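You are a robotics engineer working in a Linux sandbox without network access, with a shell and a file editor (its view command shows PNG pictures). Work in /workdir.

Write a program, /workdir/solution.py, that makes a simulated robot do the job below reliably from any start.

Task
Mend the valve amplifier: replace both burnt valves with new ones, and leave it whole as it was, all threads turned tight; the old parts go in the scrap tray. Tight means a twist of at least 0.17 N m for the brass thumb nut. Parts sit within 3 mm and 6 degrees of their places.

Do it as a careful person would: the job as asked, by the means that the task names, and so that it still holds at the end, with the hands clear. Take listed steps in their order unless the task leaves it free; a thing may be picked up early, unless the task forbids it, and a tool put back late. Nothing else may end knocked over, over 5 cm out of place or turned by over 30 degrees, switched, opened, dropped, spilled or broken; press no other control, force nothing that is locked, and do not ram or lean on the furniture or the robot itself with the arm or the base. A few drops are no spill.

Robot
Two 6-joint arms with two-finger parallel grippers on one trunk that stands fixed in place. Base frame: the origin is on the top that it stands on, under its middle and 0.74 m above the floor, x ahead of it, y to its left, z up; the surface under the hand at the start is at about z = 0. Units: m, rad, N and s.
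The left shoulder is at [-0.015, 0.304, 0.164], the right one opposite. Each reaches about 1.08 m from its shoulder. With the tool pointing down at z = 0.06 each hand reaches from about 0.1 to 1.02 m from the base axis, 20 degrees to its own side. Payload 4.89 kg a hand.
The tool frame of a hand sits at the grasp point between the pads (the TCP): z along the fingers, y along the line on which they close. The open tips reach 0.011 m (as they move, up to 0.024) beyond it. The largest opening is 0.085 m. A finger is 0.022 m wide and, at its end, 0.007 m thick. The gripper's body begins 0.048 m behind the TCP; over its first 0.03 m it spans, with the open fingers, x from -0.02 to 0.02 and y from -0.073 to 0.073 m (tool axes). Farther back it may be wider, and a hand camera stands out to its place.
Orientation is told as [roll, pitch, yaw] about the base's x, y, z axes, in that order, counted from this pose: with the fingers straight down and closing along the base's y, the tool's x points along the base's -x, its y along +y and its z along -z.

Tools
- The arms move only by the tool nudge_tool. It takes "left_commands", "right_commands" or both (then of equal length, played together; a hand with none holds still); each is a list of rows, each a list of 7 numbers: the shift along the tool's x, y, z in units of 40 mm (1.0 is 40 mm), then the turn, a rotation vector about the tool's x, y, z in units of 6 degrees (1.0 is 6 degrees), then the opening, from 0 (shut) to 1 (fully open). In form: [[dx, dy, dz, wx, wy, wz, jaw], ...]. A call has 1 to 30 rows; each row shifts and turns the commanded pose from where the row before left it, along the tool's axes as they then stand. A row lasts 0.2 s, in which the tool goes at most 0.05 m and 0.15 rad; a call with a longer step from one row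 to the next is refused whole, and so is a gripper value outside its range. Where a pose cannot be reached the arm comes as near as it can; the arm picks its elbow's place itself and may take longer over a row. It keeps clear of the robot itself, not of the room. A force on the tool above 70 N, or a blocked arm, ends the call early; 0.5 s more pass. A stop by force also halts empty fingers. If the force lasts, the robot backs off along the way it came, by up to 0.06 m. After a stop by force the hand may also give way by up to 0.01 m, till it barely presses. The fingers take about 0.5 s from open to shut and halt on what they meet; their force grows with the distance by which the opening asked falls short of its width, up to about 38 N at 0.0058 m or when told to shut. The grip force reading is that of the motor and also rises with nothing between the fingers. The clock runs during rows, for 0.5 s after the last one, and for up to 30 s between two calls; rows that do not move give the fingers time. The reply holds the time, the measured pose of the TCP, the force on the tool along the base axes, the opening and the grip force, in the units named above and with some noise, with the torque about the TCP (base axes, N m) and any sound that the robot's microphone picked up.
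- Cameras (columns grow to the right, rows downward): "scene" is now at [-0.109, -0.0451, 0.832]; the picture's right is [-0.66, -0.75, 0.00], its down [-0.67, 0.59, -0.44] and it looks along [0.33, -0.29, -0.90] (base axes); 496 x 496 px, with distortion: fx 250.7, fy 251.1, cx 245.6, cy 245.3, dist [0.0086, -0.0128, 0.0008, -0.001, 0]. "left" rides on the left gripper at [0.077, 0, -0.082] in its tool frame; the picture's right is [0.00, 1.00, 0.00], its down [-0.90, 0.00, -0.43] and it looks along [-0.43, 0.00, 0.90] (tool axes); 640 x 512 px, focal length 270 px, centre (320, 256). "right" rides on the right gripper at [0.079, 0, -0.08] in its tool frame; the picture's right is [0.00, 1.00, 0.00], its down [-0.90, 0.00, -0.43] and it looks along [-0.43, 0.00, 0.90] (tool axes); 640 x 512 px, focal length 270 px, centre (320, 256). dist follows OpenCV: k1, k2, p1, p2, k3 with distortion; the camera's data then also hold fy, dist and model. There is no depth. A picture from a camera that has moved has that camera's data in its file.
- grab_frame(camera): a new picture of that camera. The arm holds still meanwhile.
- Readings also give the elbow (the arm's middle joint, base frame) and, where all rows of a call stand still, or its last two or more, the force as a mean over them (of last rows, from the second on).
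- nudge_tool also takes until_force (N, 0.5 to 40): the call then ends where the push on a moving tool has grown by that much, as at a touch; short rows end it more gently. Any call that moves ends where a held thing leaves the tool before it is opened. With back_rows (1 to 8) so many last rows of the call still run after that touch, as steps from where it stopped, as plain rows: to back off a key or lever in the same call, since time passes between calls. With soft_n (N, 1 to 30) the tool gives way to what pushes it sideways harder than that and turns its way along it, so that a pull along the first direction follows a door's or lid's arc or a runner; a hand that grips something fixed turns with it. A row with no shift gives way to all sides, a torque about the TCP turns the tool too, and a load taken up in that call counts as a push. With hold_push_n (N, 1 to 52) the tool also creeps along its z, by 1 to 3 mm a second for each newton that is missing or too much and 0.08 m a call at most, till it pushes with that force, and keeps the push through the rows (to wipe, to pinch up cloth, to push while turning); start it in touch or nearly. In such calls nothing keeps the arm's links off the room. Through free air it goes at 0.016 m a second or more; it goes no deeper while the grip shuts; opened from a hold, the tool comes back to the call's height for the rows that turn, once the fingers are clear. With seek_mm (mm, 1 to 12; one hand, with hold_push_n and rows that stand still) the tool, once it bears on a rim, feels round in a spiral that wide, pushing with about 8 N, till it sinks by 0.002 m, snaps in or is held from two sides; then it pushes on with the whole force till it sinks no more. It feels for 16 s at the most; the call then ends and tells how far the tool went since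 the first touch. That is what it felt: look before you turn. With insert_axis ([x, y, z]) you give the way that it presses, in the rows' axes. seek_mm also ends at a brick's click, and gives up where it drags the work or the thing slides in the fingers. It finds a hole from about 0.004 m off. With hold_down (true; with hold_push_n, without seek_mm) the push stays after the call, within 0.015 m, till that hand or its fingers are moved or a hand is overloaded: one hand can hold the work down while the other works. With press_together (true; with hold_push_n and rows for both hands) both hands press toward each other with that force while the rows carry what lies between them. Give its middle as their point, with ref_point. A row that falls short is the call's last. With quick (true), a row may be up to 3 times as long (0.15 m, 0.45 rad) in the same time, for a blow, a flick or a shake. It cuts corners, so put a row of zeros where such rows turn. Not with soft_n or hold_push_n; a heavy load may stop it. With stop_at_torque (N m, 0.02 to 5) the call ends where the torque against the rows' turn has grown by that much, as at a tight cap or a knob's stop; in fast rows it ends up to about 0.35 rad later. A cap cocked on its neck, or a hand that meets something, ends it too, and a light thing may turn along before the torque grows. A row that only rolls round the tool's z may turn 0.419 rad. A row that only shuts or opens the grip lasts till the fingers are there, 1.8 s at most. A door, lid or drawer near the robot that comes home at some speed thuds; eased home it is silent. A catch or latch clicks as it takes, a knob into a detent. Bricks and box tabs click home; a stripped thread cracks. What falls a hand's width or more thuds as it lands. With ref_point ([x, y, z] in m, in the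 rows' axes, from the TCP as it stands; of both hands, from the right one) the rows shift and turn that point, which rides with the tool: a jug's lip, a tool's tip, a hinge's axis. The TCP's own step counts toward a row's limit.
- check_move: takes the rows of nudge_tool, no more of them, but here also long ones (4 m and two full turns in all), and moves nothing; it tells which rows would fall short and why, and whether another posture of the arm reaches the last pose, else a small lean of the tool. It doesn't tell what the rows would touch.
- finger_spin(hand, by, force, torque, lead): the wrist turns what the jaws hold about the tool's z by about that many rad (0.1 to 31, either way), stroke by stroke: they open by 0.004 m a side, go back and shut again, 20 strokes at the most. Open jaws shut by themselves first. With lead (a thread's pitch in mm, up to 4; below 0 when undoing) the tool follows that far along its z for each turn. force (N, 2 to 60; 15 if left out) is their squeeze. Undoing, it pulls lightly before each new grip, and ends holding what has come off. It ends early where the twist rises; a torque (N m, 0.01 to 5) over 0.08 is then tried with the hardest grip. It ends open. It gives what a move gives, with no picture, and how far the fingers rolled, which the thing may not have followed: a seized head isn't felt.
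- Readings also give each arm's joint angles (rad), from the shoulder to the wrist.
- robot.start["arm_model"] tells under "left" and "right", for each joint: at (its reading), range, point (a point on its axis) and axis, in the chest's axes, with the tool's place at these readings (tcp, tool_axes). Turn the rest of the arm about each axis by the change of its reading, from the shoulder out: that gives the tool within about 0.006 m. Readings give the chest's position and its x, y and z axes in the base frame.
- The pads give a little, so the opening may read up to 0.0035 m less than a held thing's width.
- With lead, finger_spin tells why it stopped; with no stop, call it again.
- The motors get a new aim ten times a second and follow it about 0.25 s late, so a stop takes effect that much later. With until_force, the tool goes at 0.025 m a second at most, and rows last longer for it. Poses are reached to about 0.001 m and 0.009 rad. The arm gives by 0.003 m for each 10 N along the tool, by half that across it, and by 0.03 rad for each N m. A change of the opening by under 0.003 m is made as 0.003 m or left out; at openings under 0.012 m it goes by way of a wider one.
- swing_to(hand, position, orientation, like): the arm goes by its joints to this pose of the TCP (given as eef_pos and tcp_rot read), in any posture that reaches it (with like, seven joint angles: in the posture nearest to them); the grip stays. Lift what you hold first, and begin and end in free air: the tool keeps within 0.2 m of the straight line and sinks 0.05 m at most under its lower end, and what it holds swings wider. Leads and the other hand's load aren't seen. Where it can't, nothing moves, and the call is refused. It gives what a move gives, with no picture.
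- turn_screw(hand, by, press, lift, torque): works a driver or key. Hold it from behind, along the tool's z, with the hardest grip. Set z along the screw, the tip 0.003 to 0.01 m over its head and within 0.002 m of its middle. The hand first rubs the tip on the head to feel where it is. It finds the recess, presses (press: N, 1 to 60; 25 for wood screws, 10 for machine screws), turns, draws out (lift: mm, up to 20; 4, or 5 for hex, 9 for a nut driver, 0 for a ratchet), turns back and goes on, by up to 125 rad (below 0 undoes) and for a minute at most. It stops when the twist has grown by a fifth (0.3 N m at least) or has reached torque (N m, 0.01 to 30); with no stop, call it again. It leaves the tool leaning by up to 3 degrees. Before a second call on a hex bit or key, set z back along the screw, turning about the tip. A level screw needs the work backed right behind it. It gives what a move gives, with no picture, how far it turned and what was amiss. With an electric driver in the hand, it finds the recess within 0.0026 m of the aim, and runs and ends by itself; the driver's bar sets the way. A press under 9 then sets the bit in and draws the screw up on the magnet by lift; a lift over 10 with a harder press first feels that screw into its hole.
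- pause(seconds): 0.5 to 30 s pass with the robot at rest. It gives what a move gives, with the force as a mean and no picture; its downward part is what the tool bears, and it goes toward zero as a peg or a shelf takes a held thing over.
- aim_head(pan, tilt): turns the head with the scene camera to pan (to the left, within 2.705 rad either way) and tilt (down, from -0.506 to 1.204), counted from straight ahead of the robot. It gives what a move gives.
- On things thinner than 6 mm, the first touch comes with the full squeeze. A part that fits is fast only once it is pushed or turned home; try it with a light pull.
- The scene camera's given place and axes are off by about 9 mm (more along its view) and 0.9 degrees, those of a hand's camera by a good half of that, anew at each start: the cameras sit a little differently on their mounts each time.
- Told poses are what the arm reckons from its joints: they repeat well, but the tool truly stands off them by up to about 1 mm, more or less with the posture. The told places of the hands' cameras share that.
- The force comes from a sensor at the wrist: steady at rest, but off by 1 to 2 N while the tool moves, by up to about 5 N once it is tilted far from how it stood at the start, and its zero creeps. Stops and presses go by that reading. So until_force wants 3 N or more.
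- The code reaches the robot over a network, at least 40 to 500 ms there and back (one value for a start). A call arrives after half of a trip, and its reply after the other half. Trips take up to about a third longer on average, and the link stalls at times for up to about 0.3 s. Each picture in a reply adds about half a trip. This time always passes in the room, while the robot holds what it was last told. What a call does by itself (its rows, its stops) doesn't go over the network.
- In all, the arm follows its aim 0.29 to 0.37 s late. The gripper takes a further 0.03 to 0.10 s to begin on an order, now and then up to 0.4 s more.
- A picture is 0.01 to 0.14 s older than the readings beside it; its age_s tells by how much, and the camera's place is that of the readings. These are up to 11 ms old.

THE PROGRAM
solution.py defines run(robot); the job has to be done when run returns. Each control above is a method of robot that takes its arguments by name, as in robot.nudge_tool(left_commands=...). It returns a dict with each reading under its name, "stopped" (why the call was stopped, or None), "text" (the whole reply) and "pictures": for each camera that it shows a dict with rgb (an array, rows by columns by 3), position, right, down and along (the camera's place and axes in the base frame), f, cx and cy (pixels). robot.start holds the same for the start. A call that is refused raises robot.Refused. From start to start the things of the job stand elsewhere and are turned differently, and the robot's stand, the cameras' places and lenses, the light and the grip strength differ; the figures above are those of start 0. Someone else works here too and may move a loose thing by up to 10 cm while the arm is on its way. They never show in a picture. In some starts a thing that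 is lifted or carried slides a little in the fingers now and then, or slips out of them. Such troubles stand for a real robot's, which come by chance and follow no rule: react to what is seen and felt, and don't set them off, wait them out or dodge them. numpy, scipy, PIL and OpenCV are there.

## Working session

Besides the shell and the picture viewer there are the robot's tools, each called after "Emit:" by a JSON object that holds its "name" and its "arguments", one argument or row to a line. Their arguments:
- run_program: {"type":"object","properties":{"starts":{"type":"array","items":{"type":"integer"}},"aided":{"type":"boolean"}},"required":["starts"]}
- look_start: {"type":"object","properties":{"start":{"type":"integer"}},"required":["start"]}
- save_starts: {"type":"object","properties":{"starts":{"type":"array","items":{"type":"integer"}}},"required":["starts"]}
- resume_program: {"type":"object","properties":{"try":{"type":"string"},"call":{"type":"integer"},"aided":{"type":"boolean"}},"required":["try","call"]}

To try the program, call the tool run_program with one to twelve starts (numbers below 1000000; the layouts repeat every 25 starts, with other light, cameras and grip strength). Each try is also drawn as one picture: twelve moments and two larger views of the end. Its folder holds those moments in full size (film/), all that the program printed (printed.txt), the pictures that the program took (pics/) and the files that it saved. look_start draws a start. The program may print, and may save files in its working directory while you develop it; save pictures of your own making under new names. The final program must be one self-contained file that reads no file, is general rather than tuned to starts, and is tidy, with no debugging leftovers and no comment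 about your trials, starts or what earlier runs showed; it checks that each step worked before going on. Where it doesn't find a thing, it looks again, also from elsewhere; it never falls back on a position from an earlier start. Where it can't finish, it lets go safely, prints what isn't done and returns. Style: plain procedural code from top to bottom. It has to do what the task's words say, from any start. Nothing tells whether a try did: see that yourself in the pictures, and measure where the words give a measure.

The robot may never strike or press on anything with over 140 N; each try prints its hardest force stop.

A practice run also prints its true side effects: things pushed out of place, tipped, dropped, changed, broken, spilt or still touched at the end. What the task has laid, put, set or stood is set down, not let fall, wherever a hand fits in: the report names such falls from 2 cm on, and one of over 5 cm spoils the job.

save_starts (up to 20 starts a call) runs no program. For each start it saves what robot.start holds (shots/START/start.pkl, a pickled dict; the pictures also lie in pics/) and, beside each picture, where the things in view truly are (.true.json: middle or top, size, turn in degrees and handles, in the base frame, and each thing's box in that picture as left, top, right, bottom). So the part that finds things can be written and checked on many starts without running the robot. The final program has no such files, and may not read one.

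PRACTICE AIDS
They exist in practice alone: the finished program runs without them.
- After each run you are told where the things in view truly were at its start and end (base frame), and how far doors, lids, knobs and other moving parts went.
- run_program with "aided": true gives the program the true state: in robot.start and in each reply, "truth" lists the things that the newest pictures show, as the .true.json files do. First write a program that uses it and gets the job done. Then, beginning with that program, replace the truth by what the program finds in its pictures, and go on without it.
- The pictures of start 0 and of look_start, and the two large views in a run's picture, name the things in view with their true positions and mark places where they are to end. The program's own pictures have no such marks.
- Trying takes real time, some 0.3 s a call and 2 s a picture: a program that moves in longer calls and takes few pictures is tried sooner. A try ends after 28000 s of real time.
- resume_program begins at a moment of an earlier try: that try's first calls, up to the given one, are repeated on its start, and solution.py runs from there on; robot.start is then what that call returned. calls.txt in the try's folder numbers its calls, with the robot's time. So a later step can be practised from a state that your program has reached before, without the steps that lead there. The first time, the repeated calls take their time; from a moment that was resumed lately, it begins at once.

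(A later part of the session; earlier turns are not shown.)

```bash
cd /workdir && cat src/f_find.py
```

```text
# ---------------------------------------------------------------- finding the things

def look():
    play([STATE["tool"]] * 2)
    return view_of(STATE["robot"].grab_frame(camera="right")["pictures"]["right"], True)


def shows(tool, point, others):
    """Whether the camera would see a point from this tool frame."""
    joints, camera = joints_for(tool), tool @ CAMERA_MOUNT
    x, y, depth = apply(inverse(camera), point)
    if joints is None or abs(x) > 0.8 * depth or not -0.7 * depth < y < 0.15 * depth:
        return False
    _, centres, radii, link = arm_balls(joints)
    sight = np.linspace(camera[:3, 3], point, 20)
    blocked = np.linalg.norm(sight[:, None] - centres[0, link < 5], axis=2) < radii[link < 5] + 0.01
    return not blocked.any() and not any(behind(sight[0], sight[-1:], *thing)[0] for thing in others)


def views_of(point, height, others=()):
    """Look at a point from one side after another, from about this height above it."""
    bearing = np.arctan2(*(point[:2] - FOOT)[::-1])
    stands = ((0, 0, 0), (0.06, 0, 0), (0, 0.06, 0), (0.11, 0.06, 0), (-0.06, 0.06, 0), (0, 0, -0.4), (0, 0, 0.4))
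    for yaw in bearing + np.array([0, -1.4, 1.4, -2.6, 2.6]):
        for out, up, lean in stands:
            x, y, z = point + [out * np.cos(bearing), out * np.sin(bearing), 0]
            tool = backed(from_above(x, y, z, yaw, lean), height + up) @ frame((-0.02, 0, 0))
            if shows(tool, point, others) and travel(tool):
                yield look()
                break


def matches(name, view, around, spread, wanted=3, leeway=0.0):
    """Where a picture shows something like this thing near a frame and at its height, as (likeness, frame)."""
    kind = kind_of(name)
    ground = around @ inverse(kind["rest"])
    x, y, z = ground[:3, 3]
    yaws = yaw_of(ground) + np.arange(-kind["period"] / 2, kind["period"] / 2 + 1e-3, 0.17)
    view, area = without(view, model_of(name)["others"], z), (x - spread, x + spread, y - spread, y + spread)
    colours = {WOOD: MOSS} if abs(z - TRAY_FLOOR) < 0.0015 else {}
    patterns = [[(a, b, c + z, *colours.get(tuple(rgb), rgb)) for a, b, c, *rgb in pattern]
                for pattern in kind["patterns"]]
    found = [match for pattern in patterns for match in search(view, pattern, area, kind["step"], yaws, wanted)]
    return [(score, shifted(place, UP * z) @ kind["rest"])
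            for score, place in sorted(found, key=lambda match: -match[0]) if score > kind["least"] - leeway]


def measure(name, view, *places, freedom=None):
    """Fit a thing's edges near the best of these frames, favouring the first; if they fit, note its place."""
    kind, model = kind_of(name), model_of(name)
    freedom = np.array(freedom or kind["freedom"])
    scans = [(*scan([view], model, place, 1.8 * freedom), place) for place in places]
    fits = [(score, *fit([view], model, place, freedom, change))
            for score, change, place in sorted(scans, key=lambda item: -item[0])[:3]]
    _, place, share = max(fits, key=lambda item: item[0] + item[2] + 0.12 * (apart(item[1], places[0])[1] < 1))
    if share > kind["share"]:
        put(name, place)
    return share > kind["share"]


def locate(name, view, spread=0.02):
    """Find a thing in a picture, at or near its last place."""
    places = [place for _, place in matches(name, view, place_of(name), spread)]
    if is_valve(name):
        places += [place @ END_FOR_END for place in places]
    return measure(name, view, place_of(name), *places)


def is_unmoved(name, view):
    """Whether a valve's edges are still where they were. From close by, its glass offers many a wrong fit too."""
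    place, share = fit([view], model_of(name), place_of(name), kind_of(name)["freedom"])
    if share > 0.45:
        put(name, place)
    return share > 0.45


def views_around_thing(name):
    """Pictures of the place of a thing and of more and more around it, each with how far around."""
    point = middle_of(name)
    for height, spread in ((0.2, 0.13), (0.3, 0.16), (0.4, 0.3)):
        yield from ((view, spread) for view in views_of(point, height))


def find(name):
    """Look for a thing that may have been moved."""
    if not any(locate(name, view, spread) for view, spread in views_around_thing(name)):
        raise Trouble(f"the {name} is not to be found")


def gap_between(name, place, things):
    """How far a thing at this frame would be from the bench or the nearest of these things (below 0 inside)."""
    balls = balls_of(kind_of(name)["boxes"])
    centres = apply(place, balls[:, :3])
    return np.min(np.array([centres[:, 2], *(box_distance(centres, *thing) for thing in things)]) - balls[:, 3])


def places_over_seat(name):
    """How a thing may rest that has fallen over its seat: caught on the studs, or on its pins, upright or leaning."""
    seats = [place_of("amplifier") @ seat for part, seat in SEATS.items() if is_alike(part, name)]
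    seats = [seat for seat in seats if np.linalg.norm(seat[:2, 3] - middle_of(name)[:2]) < 0.04]
    if not is_valve(name):
        return [shifted(seat, UP * z) for seat in seats for z in (0, 0.006, 0.012, 0.02, 0.029)]
    return [seat @ flat(0, 0, z + 0.006 * np.sin(tilt), yaw) @ frame(turn=(0, tilt, 0))
            for seat, z, tilt in product(seats, (0, 0.0125), np.arange(0, 1.6, 0.2))
            for yaw in np.linspace(0, 2 * np.pi, int(24 * np.sin(tilt)) + 2)[1:]]


def places_lying_about(name, views, spread):
    """Where these pictures show something like a thing, lying on the bench or on another thing."""
    kind = kind_of(name)
    places = [place for level, view in product(LEVELS, views)
              for _, place in matches(name, view, flat(*middle_of(name)[:2], level) @ kind["rest"], spread, 2, 0.15)
              if -0.012 < gap_between(name, place, model_of(name)["others"]) < 0.008]
    return places + [place @ END_FOR_END for place in places if is_valve(name)]


def best_place(name, views, places):
    """The frame near one of these in which a thing fits all the pictures best, level if that will do, and the share."""
    kind, model, guesses = kind_of(name), model_of(name), []
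    for place in places:
        sliding = {**model, "pivot": inverse(place) @ flat(*place[:3, 3])}
        score, change = scan(views, sliding, place, (0.014, 0.014, 0, 0, 0, 0))
        guesses.append((score, moved(place, sliding, change)))
    alike = [thing for other, thing in THINGS.items() if other != name and is_alike(other, name)]
    guesses = (place for _, place in sorted(guesses, key=lambda guess: -guess[0])
               if gap_between(name, place, alike) > -0.008)
    freedom = (0.003, 0.003, 0.003, 0.1, 0.1, kind["freedom"][5])
    fits = [fit(views, model, place, freedom, reaches=(6, 4, 4, 3, 3, 2, 2)) for place in islice(guesses, 30)]
    fits = [(place, share) for place, share in fits if gap_between(name, place, alike) > -0.008]
    place, share = max(fits, key=lambda item: item[1], default=(np.eye(4), 0))
    ground = place @ inverse(kind["rest"])
    even = min((flat(*ground[:2, 3], level, yaw_of(ground)) @ kind["rest"] for level in LEVELS),
               key=lambda even: abs(even[2, 3] - place[2, 3]) + 2.5 * abs(gap_between(name, even, model["others"])))
    even, even_share = fit(views, model, even, kind["freedom"])
    return (even, max(share, even_share)) if even_share > share - 0.2 else (place, share)


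def note_scrapped(views):
    """Note where the valves lie that are in the tray already, so that they are not taken for another one."""
    for name in STATE["scrapped"]:
        put(name, place_of("tray"))
        put(name, best_place(name, views, filter(is_in_tray, places_lying_about(name, views, 0.065)))[0])


def find_fallen_in(views, name, spread):
    """Whether these pictures show a fallen thing; its place is then noted. On the amplifier, it counts as mounted."""
    note_scrapped(views)
    place, share = best_place(name, views, places_over_seat(name) + places_lying_about(name, views, spread))
    found = share > kind_of(name)["share"] + 0.19
    if not (found and is_in_tray(place)):
        for other in STATE["scrapped"]:
            del THINGS[other]
    if found:
        put(name, place)
        if middle_of(name)[2] > 0.05 and box_distance(middle_of(name), *THINGS["amplifier"]) < 0.07:
            MOUNTED[name] = inverse(place_of("amplifier")) @ place
    return found


def find_fallen(name):
    """Look for a thing that has slipped out, from three sides at a time. The cage may have tumbled over."""
    MOUNTED.pop(name, None)
    guises = {"cage": ("tipped cage", "cage"), "tipped cage": ("cage", "tipped cage")}.get(name, [name])
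    views = []
    for view, spread in views_around_thing(name):
        locate("amplifier", view)
        locate("tray", view, 0.11)
        views.append(view)
        if len(views) == 3:
            for guise in guises:
                THINGS[guise], name = THINGS.pop(name), guise
                if find_fallen_in(views, name, spread + 0.2 * (name == "tipped cage")):
                    return
            views = []
    raise Trouble(f"the {name} has fallen and is not to be found")


def approach(name, go):
    """Go toward a thing by calling go, and look at it; where it is not there any more, find it and go again.

    Returns what go returned, and the picture.
    """
    seen_elsewhere = False
    for _ in range(6):
        before = place_of(name)
        result = go()
        view = look()
        in_place = is_valve(name) and is_unmoved(name, view) or locate(name, view) or seen_elsewhere
        if not in_place:
            find(name)
        distance, angle = apart(before, place_of(name))
        same = distance < 0.007 and (angle < 0.1 or kind_of(name) is NUT)
        if in_place and same:
            return result, view
        seen_elsewhere = same
    raise Trouble(f"the {name} does not stay where it is seen")


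def measure_held(view):
    """See how the thing in the hand really sits."""
    name, grip = holding(), STATE["held"]["grip"]
    play = kind_of(name)["play"]
    model, place = {**model_of(name), "pivot": inverse(grip) @ frame((0, 0, 0.012))}, view["tool"] @ grip
    _, change = scan([view], model, place, (0.007, 0, 0.009, 0, 3.3 * play[4], 0))
    place, share = fit([view], model, place, play, change)
    if share > 0.5:
        hold(name, inverse(view["tool"]) @ place)


def measure_pins(place, view):
    """The frame of a valve whose pins face the camera, with x and y along their square; None if they are not seen."""
    busy = cv2.GaussianBlur(cv2.morphologyEx(view["rgb"][..., 1], cv2.MORPH_GRADIENT, np.ones((5, 5))), (0, 0), 2)
    shifts = np.linspace(-0.005, 0.005, 15)
    places = [place @ flat(x, y, 0, roll) for x, y, roll in product(shifts, shifts, np.radians(np.arange(-45, 45, 4)))]
    scores = sample(busy, project(view, np.array([apply(place, PINS) for place in places]))).prod(1)
    model = {"edges": lambda eye: PIN_EDGES, "boxes": [], "others": [], "pivot": np.eye(4)}
    freedom = (0.001, 0.001, 0.003, 0.05, 0.05, 0.05)
    place, share = fit([view], model, places[scores.argmax()], freedom, reaches=(5, 4, 3, 3, 2, 2))
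    return place if share > 0.6 else None


def views_around():
    """Pictures from the start, then from higher up and from the head, without swinging the shoulder."""
    robot = STATE["robot"]
    yield STATE["first view"]
    heading = reading("joint angles")[0]
    for out, yaw in ((0.3, 0), (0.3, -1.3), (0.3, 1.3), (0.42, 0), (0.2, 0)):
        x, y, _ = apply(flat(*FOOT, 0, heading), (out, 0.134, 0))
        if travel(from_above(x, y, 0.46, yaw)):
            yield look()
    for pan in (-0.4, -1.0):
        STATE["reply"] = robot.aim_head(pan=pan, tilt=1.05)
        yield view_of(robot.grab_frame(camera="scene")["pictures"]["scene"], False)


def without_amplifier(view):
    return without(view, [THINGS[name] for name in ("amplifier", *MOUNTED)])


def calibrate(place):
    """Measure the closed amplifier from all sides, and with it how the camera sits on the hand."""
    MOUNTED.update(SEATS)
    put("amplifier", place)
    model = {**model_of("amplifier"), "edges": lambda eye: CLOSED_EDGES, "others": []}
    facing = yaw_of(place) + np.pi / 2
    high = [(0.05, 0.44, yaw, 0) for yaw in (0, 1.4, -1.4)]
    low = [(0.025, z, facing + turn, ahead) for turn, z, ahead in
           ((0, 0.25, 0.05), (1.57, 0.28, 0.05), (-1.57, 0.28, 0.05), (2.6, 0.25, 0), (-2.6, 0.25, 0))]
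    views, STATE["fix"] = [], np.eye(4)
    for stations, least in ((high, 0.45), (low, 0.65)):
        for back, z, yaw, ahead in stations:
            x, y, _ = apply(place, (0, back, 0))
            tool = from_above(x + ahead * np.cos(yaw), y + ahead * np.sin(yaw), z, yaw)
            if any(travel(swung(tool, by)) for by in (0, 0.15, 0.3)):
                views.append(look())
        place, share = fit(views, model, place, (0.02, 0.02, 0, 0, 0, 0.1),
                           reaches=(14, 12, 10, 8, 6, 4, 3, 2, 2), calibrate=True)
        put("amplifier", place)
        if share < least:
            return False
    STATE["bench views"] = [without_amplifier(view) for view in views[:3]]
    return True


def find_amplifier():
    for _ in range(3):
        best = (0, None)
        for view in views_around():
            found = search(view, CLOSED_PATTERN, (0.1, 0.44, -0.9, 0.1), 0.012, np.radians(np.arange(-180, 180, 10)))
            best = max([best, *found], key=lambda match: match[0])
            if best[0] > 0.72:
                break
        if best[1] is not None and calibrate(best[1]):
            return
        STATE["first view"] = look()
    raise Trouble("the amplifier is not to be found")


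def survey(side):
    """Look over the bench beside the amplifier (left 1, right -1), and note what lies and stands there."""
    y = place_of("amplifier")[1, 3]
    views = list(islice(views_of(np.array([0.28, y + side * 0.24, 0]), 0.42), 2))
    STATE["bench views"] += [without_amplifier(view) for view in views]
    views = STATE["bench views"][:3] + views
    far_side = (0.4, 0.6, y - 0.2, y + 0.2)
    fronts = [match for view in views for match in search(view, LEAFLET_PATTERN, far_side, 0.006, [0.0])]
    score, front = max(fronts, key=lambda match: match[0], default=(0, None))
    if score > 0.7:
        put_leaflet(front[0, 3] - 0.002)
    for name in ("tray", "holder"):
        around = flat(0.28, y + side * 0.24)
        found = [(*match, view) for view in views if name not in THINGS
                 for match in matches(name, view, around, 0.22, 1)]
        for _, place, view in sorted(found, key=lambda match: -match[0]):
            if measure(name, view, place):
                break
    map_bench(STATE["bench views"])
    return views


def find_spares(views):
    """Look closely at whatever may be a new valve in these pictures, till both are known."""
    around = flat(0.28, place_of("amplifier")[1, 3] - 0.17) @ VALVE["rest"]
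    found = [match for view in views for match in matches("spare", view, around, 0.24, 4)]
    tried = [place_of(name) for name in SPARES if name in THINGS]
    for _, place in sorted(found, key=lambda match: -match[0]):
        missing = [name for name in SPARES if name not in THINGS]
        middle = apply(place, (0, 0, 0.045))
        if not missing or any(np.linalg.norm(apply(other, (0, 0, 0.045)) - middle) < 0.025 for other in tried):
            continue
        tried.append(place)
        put(missing[0], place)
        close_ups = islice(views_of(middle, 0.13, model_of(missing[0])["others"]), 2)
        if not any(locate(missing[0], view, 0.03) for view in close_ups):
            del THINGS[missing[0]]
    map_bench(STATE["bench views"])
```

```bash
cd /workdir && cat src/e_things.py; cat src/dev.py; cat tmp/res.py; cat tmp/res_spec.py; cat tmp/lg.sh
```

```text
# ---------------------------------------------------------------- the things of the job
#
# A kind of thing has boxes that contain it, a colour pattern to find it by (with the step and the
# least likeness of that search), its edges for an eye, and the width and height at which the jaws
# take it. "freedom" is how far it may be from where it is expected, along and about its own axes;
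# "play" is the same for it in the fingers, in the tool's axes. Its frame lies under its middle, with
# x along its length; a valve's frame lies at the tips of its pins, with z along the valve.

WOOD, RED, BLACK, GREY = (182, 135, 70), (105, 65, 55), (62, 57, 50), (140, 130, 115)
BRASS, YELLOW, BLUE, GREEN = (215, 160, 45), (150, 120, 50), (85, 100, 135), (75, 125, 65)
BROWN, WHITE, SOOT, ORANGE = (85, 48, 20), (170, 155, 135), (42, 36, 32), (182, 108, 58)
RUST, MOSS = (115, 60, 35), (52, 78, 48)
DARKER, LIGHTER, GOLDEN, EITHER = (-0.8, -1, -0.4), (1, 1, 1), (1, 0.7, 0), (0, 0, 0)
GREYER, WHITER = (-1, -0.7, 0.8), (-0.2, 0.2, 1)
STUDS, SOCKETS = (-0.078, 0.078), (-0.044, 0.0, 0.044)
DECK, TRAY_FLOOR = 0.055, 0.004
LEVELS = (0, TRAY_FLOOR, 0.022, DECK, 0.095, 0.105, 0.142, 0.159)       # the tops that a part can lie on
FLATS = np.radians(15)      # a valve's glass has twelve flats, turned by this against the square of its pins
UPRIGHT = {"rest": np.eye(4), "freedom": (0.005, 0.005, 0, 0, 0, 0.05), "play": (0.003, 0.0005, 0.003, 0, 0.015, 0),
           "period": np.pi, "least": 0.45, "share": 0.5}

AMPLIFIER_EDGES = np.vstack(
    [rectangle(x - 0.0145, x + 0.0145, 0.065, 0.1124, 0.1065, LIGHTER, 0.004) for x in (-0.065, 0.065)]
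    + [rectangle(-0.0855, 0.0855, -0.046, -0.0302, 0.055, (0.5, 1, -0.2), 0.007),
       rectangle(-0.1196, 0.1196, -0.0496, 0.1196, 0.054, DARKER, 0.012),
       circle(0, 0.091, 0.0945, 0.0117, (-0.6, 0.2, 1), 12)])
CLOSED_EDGES = np.vstack([AMPLIFIER_EDGES, rectangle(-0.095, 0.095, -0.027, 0.027, 0.159, DARKER, 0.01)]
                         + [circle(x, 0, 0.172, 0.0121, GOLDEN, 20) for x in STUDS])
AMPLIFIER = {
    **UPRIGHT,
    "boxes": [box(-0.119, 0.119, -0.049, 0.119, 0, 0.053), box(0.07, 0.1, -0.065, -0.049, 0.01, 0.042),
              box(-0.1, -0.03, 0.066, 0.112, 0.05, 0.105), box(0.03, 0.1, 0.066, 0.112, 0.05, 0.105),
              box(-0.011, 0.011, 0.08, 0.102, 0.05, 0.094), box(-0.059, 0.059, -0.015, 0.015, 0.05, 0.069)]
    + [box(x - 0.005, x + 0.005, -0.005, 0.005, 0.05, 0.171) for x in STUDS],
    "patterns": [patch((-0.111, 0.111), (-0.035, 0.0, 0.04, 0.08, 0.11), 0.055, RED)
    + patch((-0.08, -0.04, 0.0, 0.04, 0.08), 0.052, 0.055, RED)
    + patch((-0.07, -0.035, 0.0, 0.035, 0.07), -0.038, 0.055, YELLOW)
    + patch((-0.065, 0.065), (0.074, 0.089, 0.104), 0.106, GREY)
    + patch((-0.09, -0.04, 0.04, 0.09), (0.078, 0.1), 0.104, BLACK)
    + patch((-0.004, 0.004), (0.087, 0.095), 0.095, BLUE)
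    + patch((-0.132, 0.132), (-0.03, 0.03, 0.09), 0.054, WOOD)
    + patch((-0.09, -0.02, 0.05), (-0.062, 0.14), 0.054, WOOD)],
    "edges": lambda eye: AMPLIFIER_EDGES, "step": 0.012, "period": 2 * np.pi, "least": 0.3, "width": 0.07}
CLOSED_PATTERN = (AMPLIFIER["patterns"][0] + patch((-0.055, -0.02, 0.02, 0.055), (-0.016, 0.016), 0.159, BLACK)
                  + patch((-0.084, -0.072, 0.072, 0.084), (-0.005, 0.005), 0.172, BRASS))

CAGE = {
    **UPRIGHT,
    "boxes": [box(-0.095, 0.095, -0.027, 0.027, 0, 0.104), box(-0.025, 0.025, -0.006, 0.006, 0.104, 0.124)],
    "patterns": [patch((-0.088, -0.06, -0.03, 0.03, 0.06, 0.088), (-0.02, 0.02), 0.104, BLACK)
    + patch((-0.085, -0.03, 0.03, 0.085), (-0.036, 0.036), 0.104, WOOD)
    + patch((-0.104, 0.104), (-0.015, 0.015), 0.104, WOOD)],
    "edges": lambda eye: rectangle(-0.095, 0.095, -0.027, 0.027, 0.104, (-1, -0.4, -0.2), 0.004),
    "step": 0.008, "width": 0.012, "grip": 0.131}

TIPPED_CAGE = {             # the cage lying on its side, with its handle toward y
    **UPRIGHT,
    "boxes": [box(-0.095, 0.095, -0.052, 0.052, 0, 0.054), box(-0.025, 0.025, 0.052, 0.072, 0.021, 0.033)],
    "patterns": [patch((-0.088, -0.045, 0, 0.045, 0.088), (-0.045, 0, 0.045), 0.054, BLACK)
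    + patch((-0.015, 0.015), 0.062, 0.033, BLACK) + patch((-0.11, 0.11), (-0.035, 0, 0.035), 0.04, WOOD)
    + patch((-0.08, -0.045, 0.045, 0.08), (-0.068, 0.066), 0.04, WOOD)],
    "edges": lambda eye: np.vstack([rectangle(-0.095, 0.095, -0.052, 0.052, 0.054, EITHER, 0.008),
                                    rectangle(-0.025, 0.025, 0.048, 0.072, 0.033, EITHER, 0.003)]),
    "step": 0.014, "period": 2 * np.pi, "share": 0.62, "width": 0.05}
CAGE_WHEN_TIPPED = frame((0, -0.052, 0.027), (-np.pi / 2, 0, 0))

BAR = {
    **UPRIGHT,
    "boxes": [box(-0.088, 0.088, -0.01, 0.01, 0, 0.012)],
    "patterns": [patch((-0.085, -0.068, -0.035, 0.0, 0.035, 0.068, 0.085), (-0.006, 0.006), 0.012, ORANGE)
    + patch((-0.08, -0.04, 0.0, 0.04, 0.08), (-0.018, 0.018), 0.006, WOOD)
    + patch((-0.096, 0.096), (-0.005, 0.005), 0.006, WOOD)],
    "edges": lambda eye: np.vstack([rectangle(-0.088, 0.088, -0.01, 0.01, 0.012, EITHER, 0.004)]
                                   + [circle(x, 0, 0.012, 0.004, (-1, -0.4, 0), 16) for x in STUDS]),
    "step": 0.006, "width": 0.02, "grip": 0.026}


def nut_pattern(top, hole, around):
    return ring(0, 0, 0.013, 0.009, top, 12) + ring(0, 0, 0.013, 0.001, hole, 4) + ring(0, 0, 0.008, 0.019, around, 12)


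NUT = {
    **UPRIGHT,
    "boxes": [box(-0.012, 0.012, -0.012, 0.012, 0, 0.013)],
    "patterns": [nut_pattern(BRASS, BROWN, WOOD), nut_pattern((55, 35, 5), (20, 6, 0), (110, 75, 35))],
    "edges": lambda eye: np.vstack([circle(0, 0, 0.013, 0.0121, EITHER, 28), circle(0, 0, 0.013, 0.003, DARKER, 16)]),
    "freedom": (0.005, 0.005, 0, 0, 0, 0), "play": (0.003, 0.0003, 0.002, 0, 0, 0),
    "step": 0.003, "period": 0, "share": 0.65, "width": 0.025, "grip": 0.027}

TRAY = {
    **UPRIGHT,
    "boxes": [box(-0.055, 0.055, -0.075, 0.075, 0, 0.004)]
    + [box(x - 0.002, x + 0.002, -0.075, 0.075, 0, 0.032) for x in (-0.053, 0.053)]
    + [box(-0.055, 0.055, y - 0.002, y + 0.002, 0, 0.032) for y in (-0.073, 0.073)],
    "patterns": [patch((-0.048, 0.048), np.linspace(-0.068, 0.068, 5), 0.03, GREEN)
    + patch((-0.025, 0.025), (-0.068, -0.03, 0.03, 0.068), 0.03, GREEN)
    + patch((-0.064, 0.064), (-0.06, -0.02, 0.02, 0.06), 0.026, WOOD)
    + patch((-0.035, 0.0, 0.035), (-0.084, 0.084), 0.026, WOOD)],
    "edges": lambda eye: rectangle(-0.0548, 0.0548, -0.0748, 0.0748, 0.032, (-1, 0.3, 0), 0.007),
    "step": 0.01, "least": 0.55, "share": 0.55}

HOLDER = {
    **UPRIGHT,
    "boxes": [box(-0.03, 0.03, -0.07, 0.07, 0, 0.022)],
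    "patterns": [[row for y in (-0.035, 0.035) for row in patch((-0.005, 0.005), (y - 0.005, y + 0.005), 0.022, BROWN)
                  + patch((-0.017, 0.017), (y - 0.012, y, y + 0.012), 0.022, WOOD)
                  + patch(0, (y - 0.017, y + 0.017), 0.022, WOOD)]],
    "edges": lambda eye: np.vstack([rectangle(-0.03, 0.03, -0.07, 0.07, 0.022, EITHER, 0.01)]
                                   + [circle(0, y, 0.022, 0.011, DARKER, 24) for y in (-0.035, 0.035)]),
    "step": 0.006, "least": 0.6, "share": 0.8}

LEAFLET_PATTERN = [row for x, count, z, colour in
                   ((0, 9, 0.008, BROWN), (0, 5, 0.085, BROWN), (-0.008, 9, 0, WOOD), (0.012, 5, 0.115, WHITE))
                   for row in patch(x, np.linspace(-0.195, 0.195, count), z, colour)]


def valve_edges(eye, burnt=False):
    """The outline of a valve's base, anode and dome. Seen from the top, the glass mirrors and hides what is in it."""
    out = np.hypot(*eye[:2])
    slant = np.arctan2(out, eye[2] - 0.0685)
    base, anode, top = (EITHER, DARKER, WHITER) if burnt else (GREYER, GREYER, GREYER)
    rim = circle(0, 0, 0.0145, 0.0161, base, 48)
    near = rim[:, 0] > 0.016 ** 2 / out
    edges = [rim[near] if eye[2] > 0.014 else rim[~near] * [1, 1, 1, -1, -1, -1, 1, 1, 1]]
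    mirroring = burnt or slant < 0.85
    radius = 0.0141 if mirroring else 0.0125
    dome = circle(0, 0, 0.0015, radius, top if burnt else EITHER, 40)
    dome = dome if mirroring else circle(0, 0, 0.001, radius, top, 32)
    dome = edges_at(frame((0, 0, 0.0685), (0, slant, 0)), dome)
    edges.append(dome[dome[:, 2] > 0.068])
    if out > 0.04 and mirroring:
        bands = np.vstack([circle(0, 0, 0.031, 0.016, anode if burnt else EITHER, 40),
                           circle(0, 0, 0.062, 0.0142, LIGHTER if burnt else EITHER, 48)])
        edges.append(bands[bands[:, 0] > 0.008])
    for radius, low, high, count, contrast in [(0.0159, 0.014, 0.031, 9, base), (0.0102, 0.039, 0.06, 9, anode),
                                               (radius, 0.062, 0.069, 4, top)]:
        if out > 0.04 and (slant > 0.85 or radius > 0.015):
            x, y = radius ** 2 / out, radius * np.sqrt(1 - (radius / out) ** 2)
            edges += [edge((x, y, low), (x, y, high), count, contrast),
                      edge((x, -y, high), (x, -y, low), count, contrast)]
    return edges_at(flat(0, 0, 0, np.arctan2(eye[1], eye[0])), np.vstack(edges))


VALVE = {
    "boxes": [box(-0.007, 0.007, -0.007, 0.007, 0, 0.014), box(-0.0145, 0.0145, -0.0145, 0.0145, 0.014, 0.081)],
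    "patterns": [patch((-0.024, -0.019, -0.014), (-0.012, -0.004, 0.004, 0.012), 0.017, SOOT)
    + patch((-0.002, 0.006, 0.014), (-0.005, 0.005), 0.016, BLACK) + patch((0.026, 0.032), (-0.007, 0.007), 0.016, SOOT)
    + patch((-0.024, -0.015), (-0.021, 0.021), 0.016, WOOD)
    + patch((-0.004, 0.005, 0.014, 0.032), (-0.016, 0.016), 0.016, WOOD)
    + patch((-0.038, 0.046), (-0.01, 0.01), 0.016, WOOD)],
    "rest": frame((-0.041, 0, 0.0174), (0, np.radians(92.6), 0)),
    "freedom": (0, 0.005, 0.005, 0.1, 0, 0), "play": (0.002, 0.0005, 0.003, 0.02, 0.03, 0.02),
    "edges": valve_edges, "step": 0.007, "period": 2 * np.pi, "least": 0.5, "share": 0.5, "width": 0.0285, "grip": 0.07}

BURNT_PATTERN = (patch((-0.023, -0.015), (-0.009, 0, 0.009), 0.017, RUST)
                 + patch((0.027, 0.033), (-0.006, 0, 0.006), 0.016, WHITE)
                 + patch((-0.002, 0.006, 0.014), (-0.006, 0.006), 0.016, SOOT))
BURNT_VALVE = {
    **VALVE, "edges": lambda eye: valve_edges(eye, True),
    "patterns": [BURNT_PATTERN + patch((-0.019, 0.005, 0.03), (-0.021, 0.021), 0.016, around)
                 for around in (WOOD, GREEN, RED)]}

END_FOR_END = inverse(VALVE["rest"]) @ flat(0.01, 0, 0, np.pi) @ VALVE["rest"]

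PINS = np.array(list(product((-0.006, 0.006), (-0.006, 0.006), [0.0016])))
PIN_EDGES = np.vstack([circle(0, 0, 0.014, 0.0153, DARKER, 48)] + [circle(*pin, 0.0017, LIGHTER, 12) for pin in PINS])

SEATS = {"cage": flat(0, 0, DECK), "bar": flat(0, 0, 0.142),
         **{f"nut {i}": flat(x, 0, 0.159) for i, x in enumerate(STUDS)},
         **{f"valve {i}": flat(x, 0, 0.058) for i, x in enumerate(SOCKETS)}}
NUTS, SPARES = ("nut 0", "nut 1"), ("spare 0", "spare 1")
THREAD_TURNS = 6.3          # turns of a nut, 1 mm each, from where its thread takes to its seat
MEETING = flat(0.33, -0.03, 0.36, -1.0) @ frame(turn=(0, np.pi / 2, 0))     # the left hand, holding a valve upright
STANDS = ((0.3, -0.3), (0.38, -0.32), (0.25, -0.24), (0.38, -0.24))         # the right hand, while the left arm swings
IN_LEFT_HAND = frame((0.019, 0, 0.011), (0, -np.pi / 2, 0))
KINDS = {"amplifier": AMPLIFIER, "cage": CAGE, "bar": BAR, "nut": NUT, "tray": TRAY, "holder": HOLDER,
         "valve": BURNT_VALVE, "spare": VALVE, "tipped": TIPPED_CAGE}


def kind_of(name):
    return KINDS[name.split()[0]]


def is_valve(name):
    return name.startswith(("valve", "spare"))


def is_alike(name, other):
    return name.split()[0] == other.split()[0] or is_valve(name) and is_valve(other)


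def put(name, place):
    """Note where a thing is; what is mounted on the amplifier goes with it."""
    THINGS[name] = (place, kind_of(name)["boxes"])
    if name == "amplifier":
        for part, seat in MOUNTED.items():
            put(part, place @ seat)


def put_leaflet(front):
    """The leaflets stand in a row behind the work, each a board leaning back on a block."""
    THINGS["leaflet block"] = (flat(front, 0), [box(0, 0.5, -2, 2, 0, 0.105), box(-0.006, 0.5, -2, 2, 0.08, 0.118)])
    THINGS["leaflet"] = (frame((front, 0, 0.1), (0, 0.6, 0)), [box(-0.014, 0.3, -2, 2, 0, 0.34)])


def place_of(name):
    return THINGS[name][0]


def model_of(name):
    """What a thing's fit needs: its edges, the boxes that hide them, its own and other things', and a pivot."""
    kind, parts = kind_of(name), MOUNTED if name == "amplifier" else {}
    boxes = kind["boxes"] + [bounds + seat[:3, 3] for part, seat in parts.items() for bounds in kind_of(part)["boxes"]]
    others = [thing for other, thing in THINGS.items() if other != name and other not in parts]
    if STATE["held"] and STATE["held"]["name"] != name:
        others.append((measured() @ STATE["held"]["grip"], kind_of(STATE["held"]["name"])["boxes"]))
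    return {"edges": kind["edges"], "boxes": [] if is_valve(name) else boxes, "others": others,
            "pivot": frame((0, 0, 0.045 if is_valve(name) else 0))}


def hold(name, grip):
    """Note that a thing is in the right hand, at this frame in the tool's frame."""
    THINGS.pop(name, None)
    MOUNTED.pop(name, None)
    balls = balls_of(kind_of(name)["boxes"])
    STATE["held"] = {"name": name, "grip": grip, "balls": np.c_[apply(grip, balls[:, :3]), balls[:, 3]]}


def holding():
    """The name of what the right hand holds, or None."""
    return STATE["held"] and STATE["held"]["name"]


def is_seated(name):
    return name in MOUNTED and np.array_equal(MOUNTED[name], SEATS.get(name))


def is_crosswise():
    """Whether the held valve lies across the fingers, rather than along them."""
    return abs(STATE["held"]["grip"][2, 2]) < 0.95


def middle_of(name):
    return apply(place_of(name), (0, 0, 0.04 if is_valve(name) else 0.01))


def is_in_tray(valve):
    """Whether a valve at this frame has its middle in the tray."""
    return bool(np.all(np.abs(apply(inverse(place_of("tray")) @ valve, 0.04 * UP)[:2]) < (0.05, 0.07)))




# ---------------------------------------------------------------- DEV ONLY
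import pickle, time, sys, traceback
np.set_printoptions(precision=4, suppress=True, linewidth=250)
_LOG = open('log.txt', 'w'); _N = [0, 0]
def log(*a):
    print(*a, file=_LOG, flush=True)
def brief(r, h='right'):
    ex = {k: v for k, v in r.items() if not k.startswith(('left', 'right', 'chest', 'head', 'stop')) and k not in ('text', 'pictures', 'truth', 'clock', 'arm_model') and v}
    return f"t={r['clock']:.1f} {h[0]} p={r[h+'_eef_pos']} rpy={r[h+'_tcp_rot']} F={r[h+'_contact_force']} gap={r[h+'_finger_gap']} {(r['stopped'] or '')[:200]} {ex or ''}"
def _stack():
    f = sys._getframe(2); names = []
    while f and f.f_code.co_name not in ('run', '_run', 'get_ready', 'open_amplifier', 'swap_valves', 'close_amplifier'):
        if not f.f_code.co_name.startswith(('<', '_', 'attempt', 'play')): names.append(f.f_code.co_name)
        f = f.f_back
    return '/'.join(names[::-1])
def _state():
    return {'THINGS': dict(THINGS), 'MOUNTED': dict(MOUNTED), 'STATE': {k: v for k, v in STATE.items() if k not in ('robot', 'reply', 'dev', 'first view', 'bench views', 'clutter', 'unsure')}}
class Spy:
    def __init__(s, robot):
        s.r = robot; s.start = robot.start; s.Refused = robot.Refused
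    def __getattr__(s, name):
        def call(**k):
            _N[0] += 1; where = _stack()
            try: r = getattr(s.r, name)(**k)
            except s.Refused as e:
                log(_N[0], where, name, 'REFUSED', e); raise
            odd = [l for l in r['text'].split('\n') if 'leant' in l or 'out of reach' in l or 'touch' in l and 'first touch' not in l and not l.startswith('stopped')]
            if odd and name != 'check_move': log('   ODD', odd); _print(_N[0], where, str(odd)[:170])
            if name == 'check_move':
                if 'short' in r['text']: log(_N[0], where, 'CHECK', r['text'][:200])
            elif name == 'grab_frame':
                _N[1] += 1; cam = k['camera']
                d = dict(r['pictures'][cam]); d['truth'] = r.get('truth'); d.update(_state()); d['where'] = where
                d['read'] = {a: v for a, v in STATE['reply'].items() if a not in ('pictures', 'text', 'truth')}
                pickle.dump(d, open(f'v{_N[1]:03d}_{cam}.pkl', 'wb')); log(_N[0], where, f'PICTURE v{_N[1]:03d}'); STATE['truth'] = r.get('truth')
            else:
                rows = k.get('right_commands') or k.get('left_commands') or []
                log(_N[0], where, name[:6], len(rows), {a: v for a, v in k.items() if 'commands' not in a} or '', brief(r, 'left' if 'left_commands' in k else 'right'))
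                if r.get('heard') and r['heard'] not in ('pop', 'snap'): print(f"{_N[0]} {where} heard {r['heard']}"[:150])
            pickle.dump({**_state(), 'maps': {k: STATE.get(k) for k in ('clutter', 'unsure')} if name == 'grab_frame' else None}, open(f's{_N[0]:03d}.pkl', 'wb')) if name == 'grab_frame' else None
            return r
        return call
_fit = fit
def fit(views, model, place, *a, **k):
    now, share = _fit(views, model, place, *a, **k); d = inverse(place) @ now
    log('     fit', _stack(), f'share {share:.2f} n {len(STATE["dev"][1]) if "dev" in STATE else 0} moved mm', (d[:3, 3] * 1e3).round(1), 'deg', np.degrees(turn_of(d)).round(1), 'at', now[:3, 3], round(np.degrees(yaw_of(now)), 1))
    return now, share
_matches = matches
def matches(name, *a, **k):
    m = _matches(name, *a, **k); log('     matches', name, [(round(float(s), 2), p[:2, 3].round(3).tolist()) for s, p in m]); return m
_attempt = attempt
def attempt(step, *what):
    log('==', step.__name__, str(what)[:40].replace('\n', ' '), 'cpu', round(time.process_time())); pickle.dump({**_state(), 'maps': {k: STATE.get(k) for k in ('clutter', 'unsure')}}, open(f'a{_N[0]:03d}.pkl', 'wb'))
    return _attempt(step, *what)
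_recover = recover
def recover():
    log('== RECOVER'); _recover()
_print = print
def print(*a, **k):
    _print(*a, **k)
    if 'file' not in k: _print('PRINT', *a, file=_LOG, flush=True)
_run = run
def run(robot):
    try: _run(Spy(robot))
    except Exception:
        log(traceback.format_exc()); print('EXC', traceback.format_exc().splitlines()[-1])
    log('END cpu', round(time.process_time()))


# ---------------------------------------------------------------- DEV: go on from a logged moment
def run(robot):
    import importlib
    spec = {}; exec(open('/workdir/tmp/res_spec.py').read(), globals(), spec)
    d = pickle.load(open(spec['PKL'], 'rb'))
    robot = Spy(Slippery(robot))
    THINGS.update(d['THINGS']); MOUNTED.update(d['MOUNTED']); STATE.update(d['STATE']); STATE.update(d['maps'])
    STATE.update({'robot': robot, 'reply': robot.start, 'bench views': []}); put_leaflet(THINGS['leaflet'][0][0, 3]); INJECT.update(spec['INJ'])
    try: spec['go']()
    except Exception:
        log(traceback.format_exc()); print('EXC', traceback.format_exc().splitlines()[-1])
PKL='/workdir/runs/058_start81/a316.pkl'
INJ={'valve':0,'spare':0,'cage':0}
def go():
    for n in list(THINGS):
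        if n not in ('trunk','neck','leaflet','leaflet block','left arm','left hand'): del THINGS[n]
    MOUNTED.clear(); MOUNTED.update({k:v for k,v in SEATS.items() if k.startswith(('bar','valve'))})
    STATE.update({'tool':measured(),'gap':.085,'fix':np.eye(4),'held':None,'fallen':None,'vacated':False,'clutter':np.ones(GRID.shape[:2],np.float32),'scrapped':{},'way home':np.eye(4),'blocked':[]})
    put('amplifier',flat(.1765,-.174,0,np.radians(-86))); put('tray',flat(.176,.046,0,np.radians(-95))); put('holder',flat(.296,-.43,0,-1.571))
    put('nut 0',flat(.3,-.004)); put('nut 1',flat(.3,.067)); put('tipped cage',flat(.393,-.03,0,np.radians(79-180)))
    vs=[]
    for yaw in (0,1.5,-1.5,2.6):
        if travel(from_above(.23,-.17,.3,yaw)): vs.append(look())
    p,s=fit(vs,model_of('amplifier'),place_of('amplifier'),(.005,.005,0,0,0,.03),reaches=(10,8,6,4,3,2,2),calibrate=True); put('amplifier',p); print('cal',s,p[:2,3])
    survey(1); survey(-1); print(locate('tray',look()), np.degrees(yaw_of(place_of('tray'))), THINGS['leaflet'][0][0,3])
    d=pickle.load(open('/workdir/runs/046_start29/a070.pkl','rb')); STATE.update(d['maps']); STATE['vacated']=d['STATE']['vacated']
    for p in ((.42,-.34),(.418,-.277)): note_vacated(flat(*p),[box(-.04,.04,-.04,.04,0,.03)])
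    find_fallen('tipped cage')
    globals()['MARGINS']=MARGINS[:4]; attempt(refit,'cage',0.13,0.0165)
#!/bin/bash
# lg.sh run from-pattern nth [to-pattern]
f=runs/$1/log.txt
sed -n "$2,$3p" $f | sed -e 's/stopped in row \([0-9]*\) (right hand): the force on the tool changed by as much as was asked.*/TOUCH row \1/' -e 's/nudge_ //' -e "s/{'until_force': \([0-9.]*\)}/uf\1/" -e 's/ deg / /' -e 's/moved mm //' -e 's/  */ /g' | grep -v '/look [0-9]* t=' | cut -c1-${4:-260}
```

```bash
cd /workdir && sed -n 1,3p runs/063_start220/calls.txt | cut -c1-300; sed -n '45,179p' runs/063_start220/calls.txt | cut -c1-150 | head -140; ls runs/063_start220/pics | grep png | tr '\n' ' '
```

```text
1 2.2 s swing_to
2 4.2 s swing_to
3 6.2 s swing_to
45 75.4 s nudge_tool
46 76.5 s nudge_tool
47 76.6 s grab_frame
48 76.8 s check_move
49 80.0 s nudge_tool
50 81.1 s nudge_tool
51 81.2 s grab_frame
52 85.8 s check_move
53 89.4 s nudge_tool
54 90.5 s nudge_tool
55 90.6 s grab_frame
56 90.9 s check_move
57 96.4 s nudge_tool
58 97.6 s nudge_tool
59 97.6 s grab_frame
60 105.2 s check_move
61 108.9 s nudge_tool
62 110.1 s nudge_tool
63 110.1 s grab_frame
64 110.6 s check_move
65 114.0 s nudge_tool
66 115.1 s nudge_tool
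67 115.2 s grab_frame
68 116.2 s check_move
69 120.1 s nudge_tool
70 121.2 s nudge_tool
71 121.3 s grab_frame
72 140.1 s check_move
73 146.8 s nudge_tool
74 149.8 s nudge_tool
75 150.9 s nudge_tool
76 151.0 s grab_frame
77 152.6 s nudge_tool
78 155.9 s nudge_tool
79 157.7 s nudge_tool
80 160.8 s nudge_tool
81 162.3 s nudge_tool
82 164.3 s nudge_tool
83 165.4 s nudge_tool
84 165.5 s grab_frame
85 166.2 s check_move
86 172.5 s nudge_tool
87 173.6 s nudge_tool
88 173.7 s grab_frame
89 175.2 s nudge_tool
90 178.5 s nudge_tool
91 180.3 s nudge_tool
92 182.6 s nudge_tool
93 185.3 s nudge_tool
94 187.3 s nudge_tool
95 188.4 s nudge_tool
96 188.5 s grab_frame
97 189.1 s check_move
98 195.5 s nudge_tool
99 196.6 s nudge_tool
100 196.7 s grab_frame
101 198.2 s nudge_tool
102 201.5 s nudge_tool
103 203.3 s nudge_tool
104 205.0 s nudge_tool
105 206.9 s nudge_tool
106 208.9 s nudge_tool
107 210.0 s nudge_tool
108 210.1 s grab_frame
109 210.9 s check_move
110 215.4 s nudge_tool
111 216.6 s nudge_tool
112 216.8 s grab_frame
113 217.1 s check_move
114 220.3 s nudge_tool
115 221.4 s nudge_tool
116 221.5 s grab_frame
117 226.8 s check_move
118 229.9 s nudge_tool
119 231.1 s nudge_tool
120 231.2 s grab_frame
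121 235.2 s check_move
122 238.9 s nudge_tool
123 240.1 s nudge_tool
124 240.1 s grab_frame
125 241.8 s nudge_tool
126 245.1 s nudge_tool
127 311.5 s finger_spin
128 385.0 s finger_spin
129 430.1 s finger_spin
130 432.0 s nudge_tool
131 432.8 s check_move
132 439.6 s nudge_tool
133 442.3 s nudge_tool
134 443.4 s nudge_tool
135 443.5 s grab_frame
136 445.8 s nudge_tool
137 447.9 s nudge_tool
138 449.0 s nudge_tool
139 450.9 s nudge_tool
140 451.2 s check_move
141 454.8 s nudge_tool
142 455.9 s nudge_tool
143 456.0 s grab_frame
144 457.4 s nudge_tool
145 460.7 s nudge_tool
146 526.1 s finger_spin
147 600.7 s finger_spin
148 645.7 s finger_spin
149 647.6 s nudge_tool
150 648.5 s check_move
151 655.2 s nudge_tool
152 657.1 s nudge_tool
153 658.3 s nudge_tool
154 658.4 s grab_frame
155 660.8 s nudge_tool
156 662.9 s nudge_tool
157 664.1 s nudge_tool
158 666.0 s nudge_tool
159 666.2 s check_move
160 669.2 s nudge_tool
161 670.3 s nudge_tool
162 670.4 s grab_frame
163 671.9 s nudge_tool
164 675.0 s nudge_tool
165 676.1 s nudge_tool
166 678.3 s nudge_tool
167 680.0 s nudge_tool
168 680.2 s check_move
169 683.9 s nudge_tool
170 685.0 s nudge_tool
171 685.1 s grab_frame
172 686.0 s check_move
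173 689.1 s nudge_tool
174 690.2 s nudge_tool
175 690.3 s grab_frame
176 691.0 s check_move
177 696.4 s nudge_tool
178 697.5 s nudge_tool
179 697.6 s grab_frame
000_left.png 000_right.png 000_scene.png 011_right.png 016_right.png 020_right.png 026_right.png 031_right.png 036_right.png 041_right.png 047_right.png 053_right.png 059_right.png 064_right.png 069_right.png 074_right.png 079_right.png 084_right.png 089_right.png 096_right.png 105_right.png 110_right.png 120_right.png 125_right.png 134_right.png 138_right.png 143_right.png 147_right.png 152_right.png 166_right.png 175_right.png 189_right.png 197_right.png 207_right.png 211_right.png 215_right.png 
```

```bash
cd /workdir && ls runs/063_start214/pics | grep png | tr '\n' ' '; grep -n "seek" runs/063_start214/calls.txt | head -5 | cut -c1-200
```

```text
000_left.png 000_right.png 000_scene.png 006_right.png 011_right.png 016_right.png 021_right.png 026_right.png 031_right.png 036_right.png 041_right.png 046_right.png 051_right.png 056_right.png 062_right.png 067_right.png 072_right.png 077_right.png 082_right.png 096_right.png 105_right.png 118_right.png 126_right.png 136_right.png 145_right.png 154_right.png 163_right.png 167_right.png 177_right.png 184_right.png 189_right.png 200_right.png 207_right.png 212_right.png 226_right.png 238_right.png 244_right.png 254_right.png 271_right.png 285_right.png 296_right.png 303_right.png 313_right.png 328_right.png 337_right.png 341_right.png 353_right.png 360_right.png 368_right.png 375_right.png 383_right.png 390_right.png 404_right.png 408_right.png 416_right.png 427_right.png 436_right.png 444_right.png 454_right.png 462_right.png 476_right.png 482_right.png 490_right.png 499_right.png 508_right.png 518_right.png 525_right.png 535_right.png 546_right.png 550_right.png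 560_right.png 571_right.png 579_right.png 586_right.png 595_right.png 603_right.png 613_right.png 617_right.png 624_right.png 636_right.png 643_right.png 650_right.png 658_right.png 665_right.png 676_right.png 680_right.png 692_right.png 699_right.png 708_right.png 720_right.png 729_right.png 740_right.png 754_right.png 763_right.png 774_right.png 785_right.png 796_right.png 808_right.png 819_right.png 830_right.png 843_right.png 
```

```bash
cd /workdir && nproc && python - <<'E'
from PIL import Image, ImageDraw
def sheet(run,ids,out,cols=3,w=640,h=512):
    rows=(len(ids)+cols-1)//cols
    S=Image.new('RGB',(cols*w,rows*h))
    for i,n in enumerate(ids):
        im=Image.open(f'runs/{run}/pics/{n:03d}_right.png').convert('RGB').resize((w,h)); ImageDraw.Draw(im).text((5,5),str(n),fill='yellow'); S.paste(im,((i%cols)*w,(i//cols)*h))
    S.save(out)
sheet('063_start220',[175,189,197,207,211,215],'tmp/s220.png')
sheet('063_start214',[546,550,560,571,579,586,595,603,613],'tmp/s214.png')
E
cat runs/063_start220/pics/207_right.json | head -30
```

```text
2
{"position": [0.2435, -0.3224, 0.3466], "right": [-0.4617, 0.887, 0.0012], "down": [0.802, 0.4169, 0.428], "along": [0.3792, 0.1986, -0.9038], "f": 270.4, "cx": 320.0, "cy": 256.0, "age_s": 0.038}
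```

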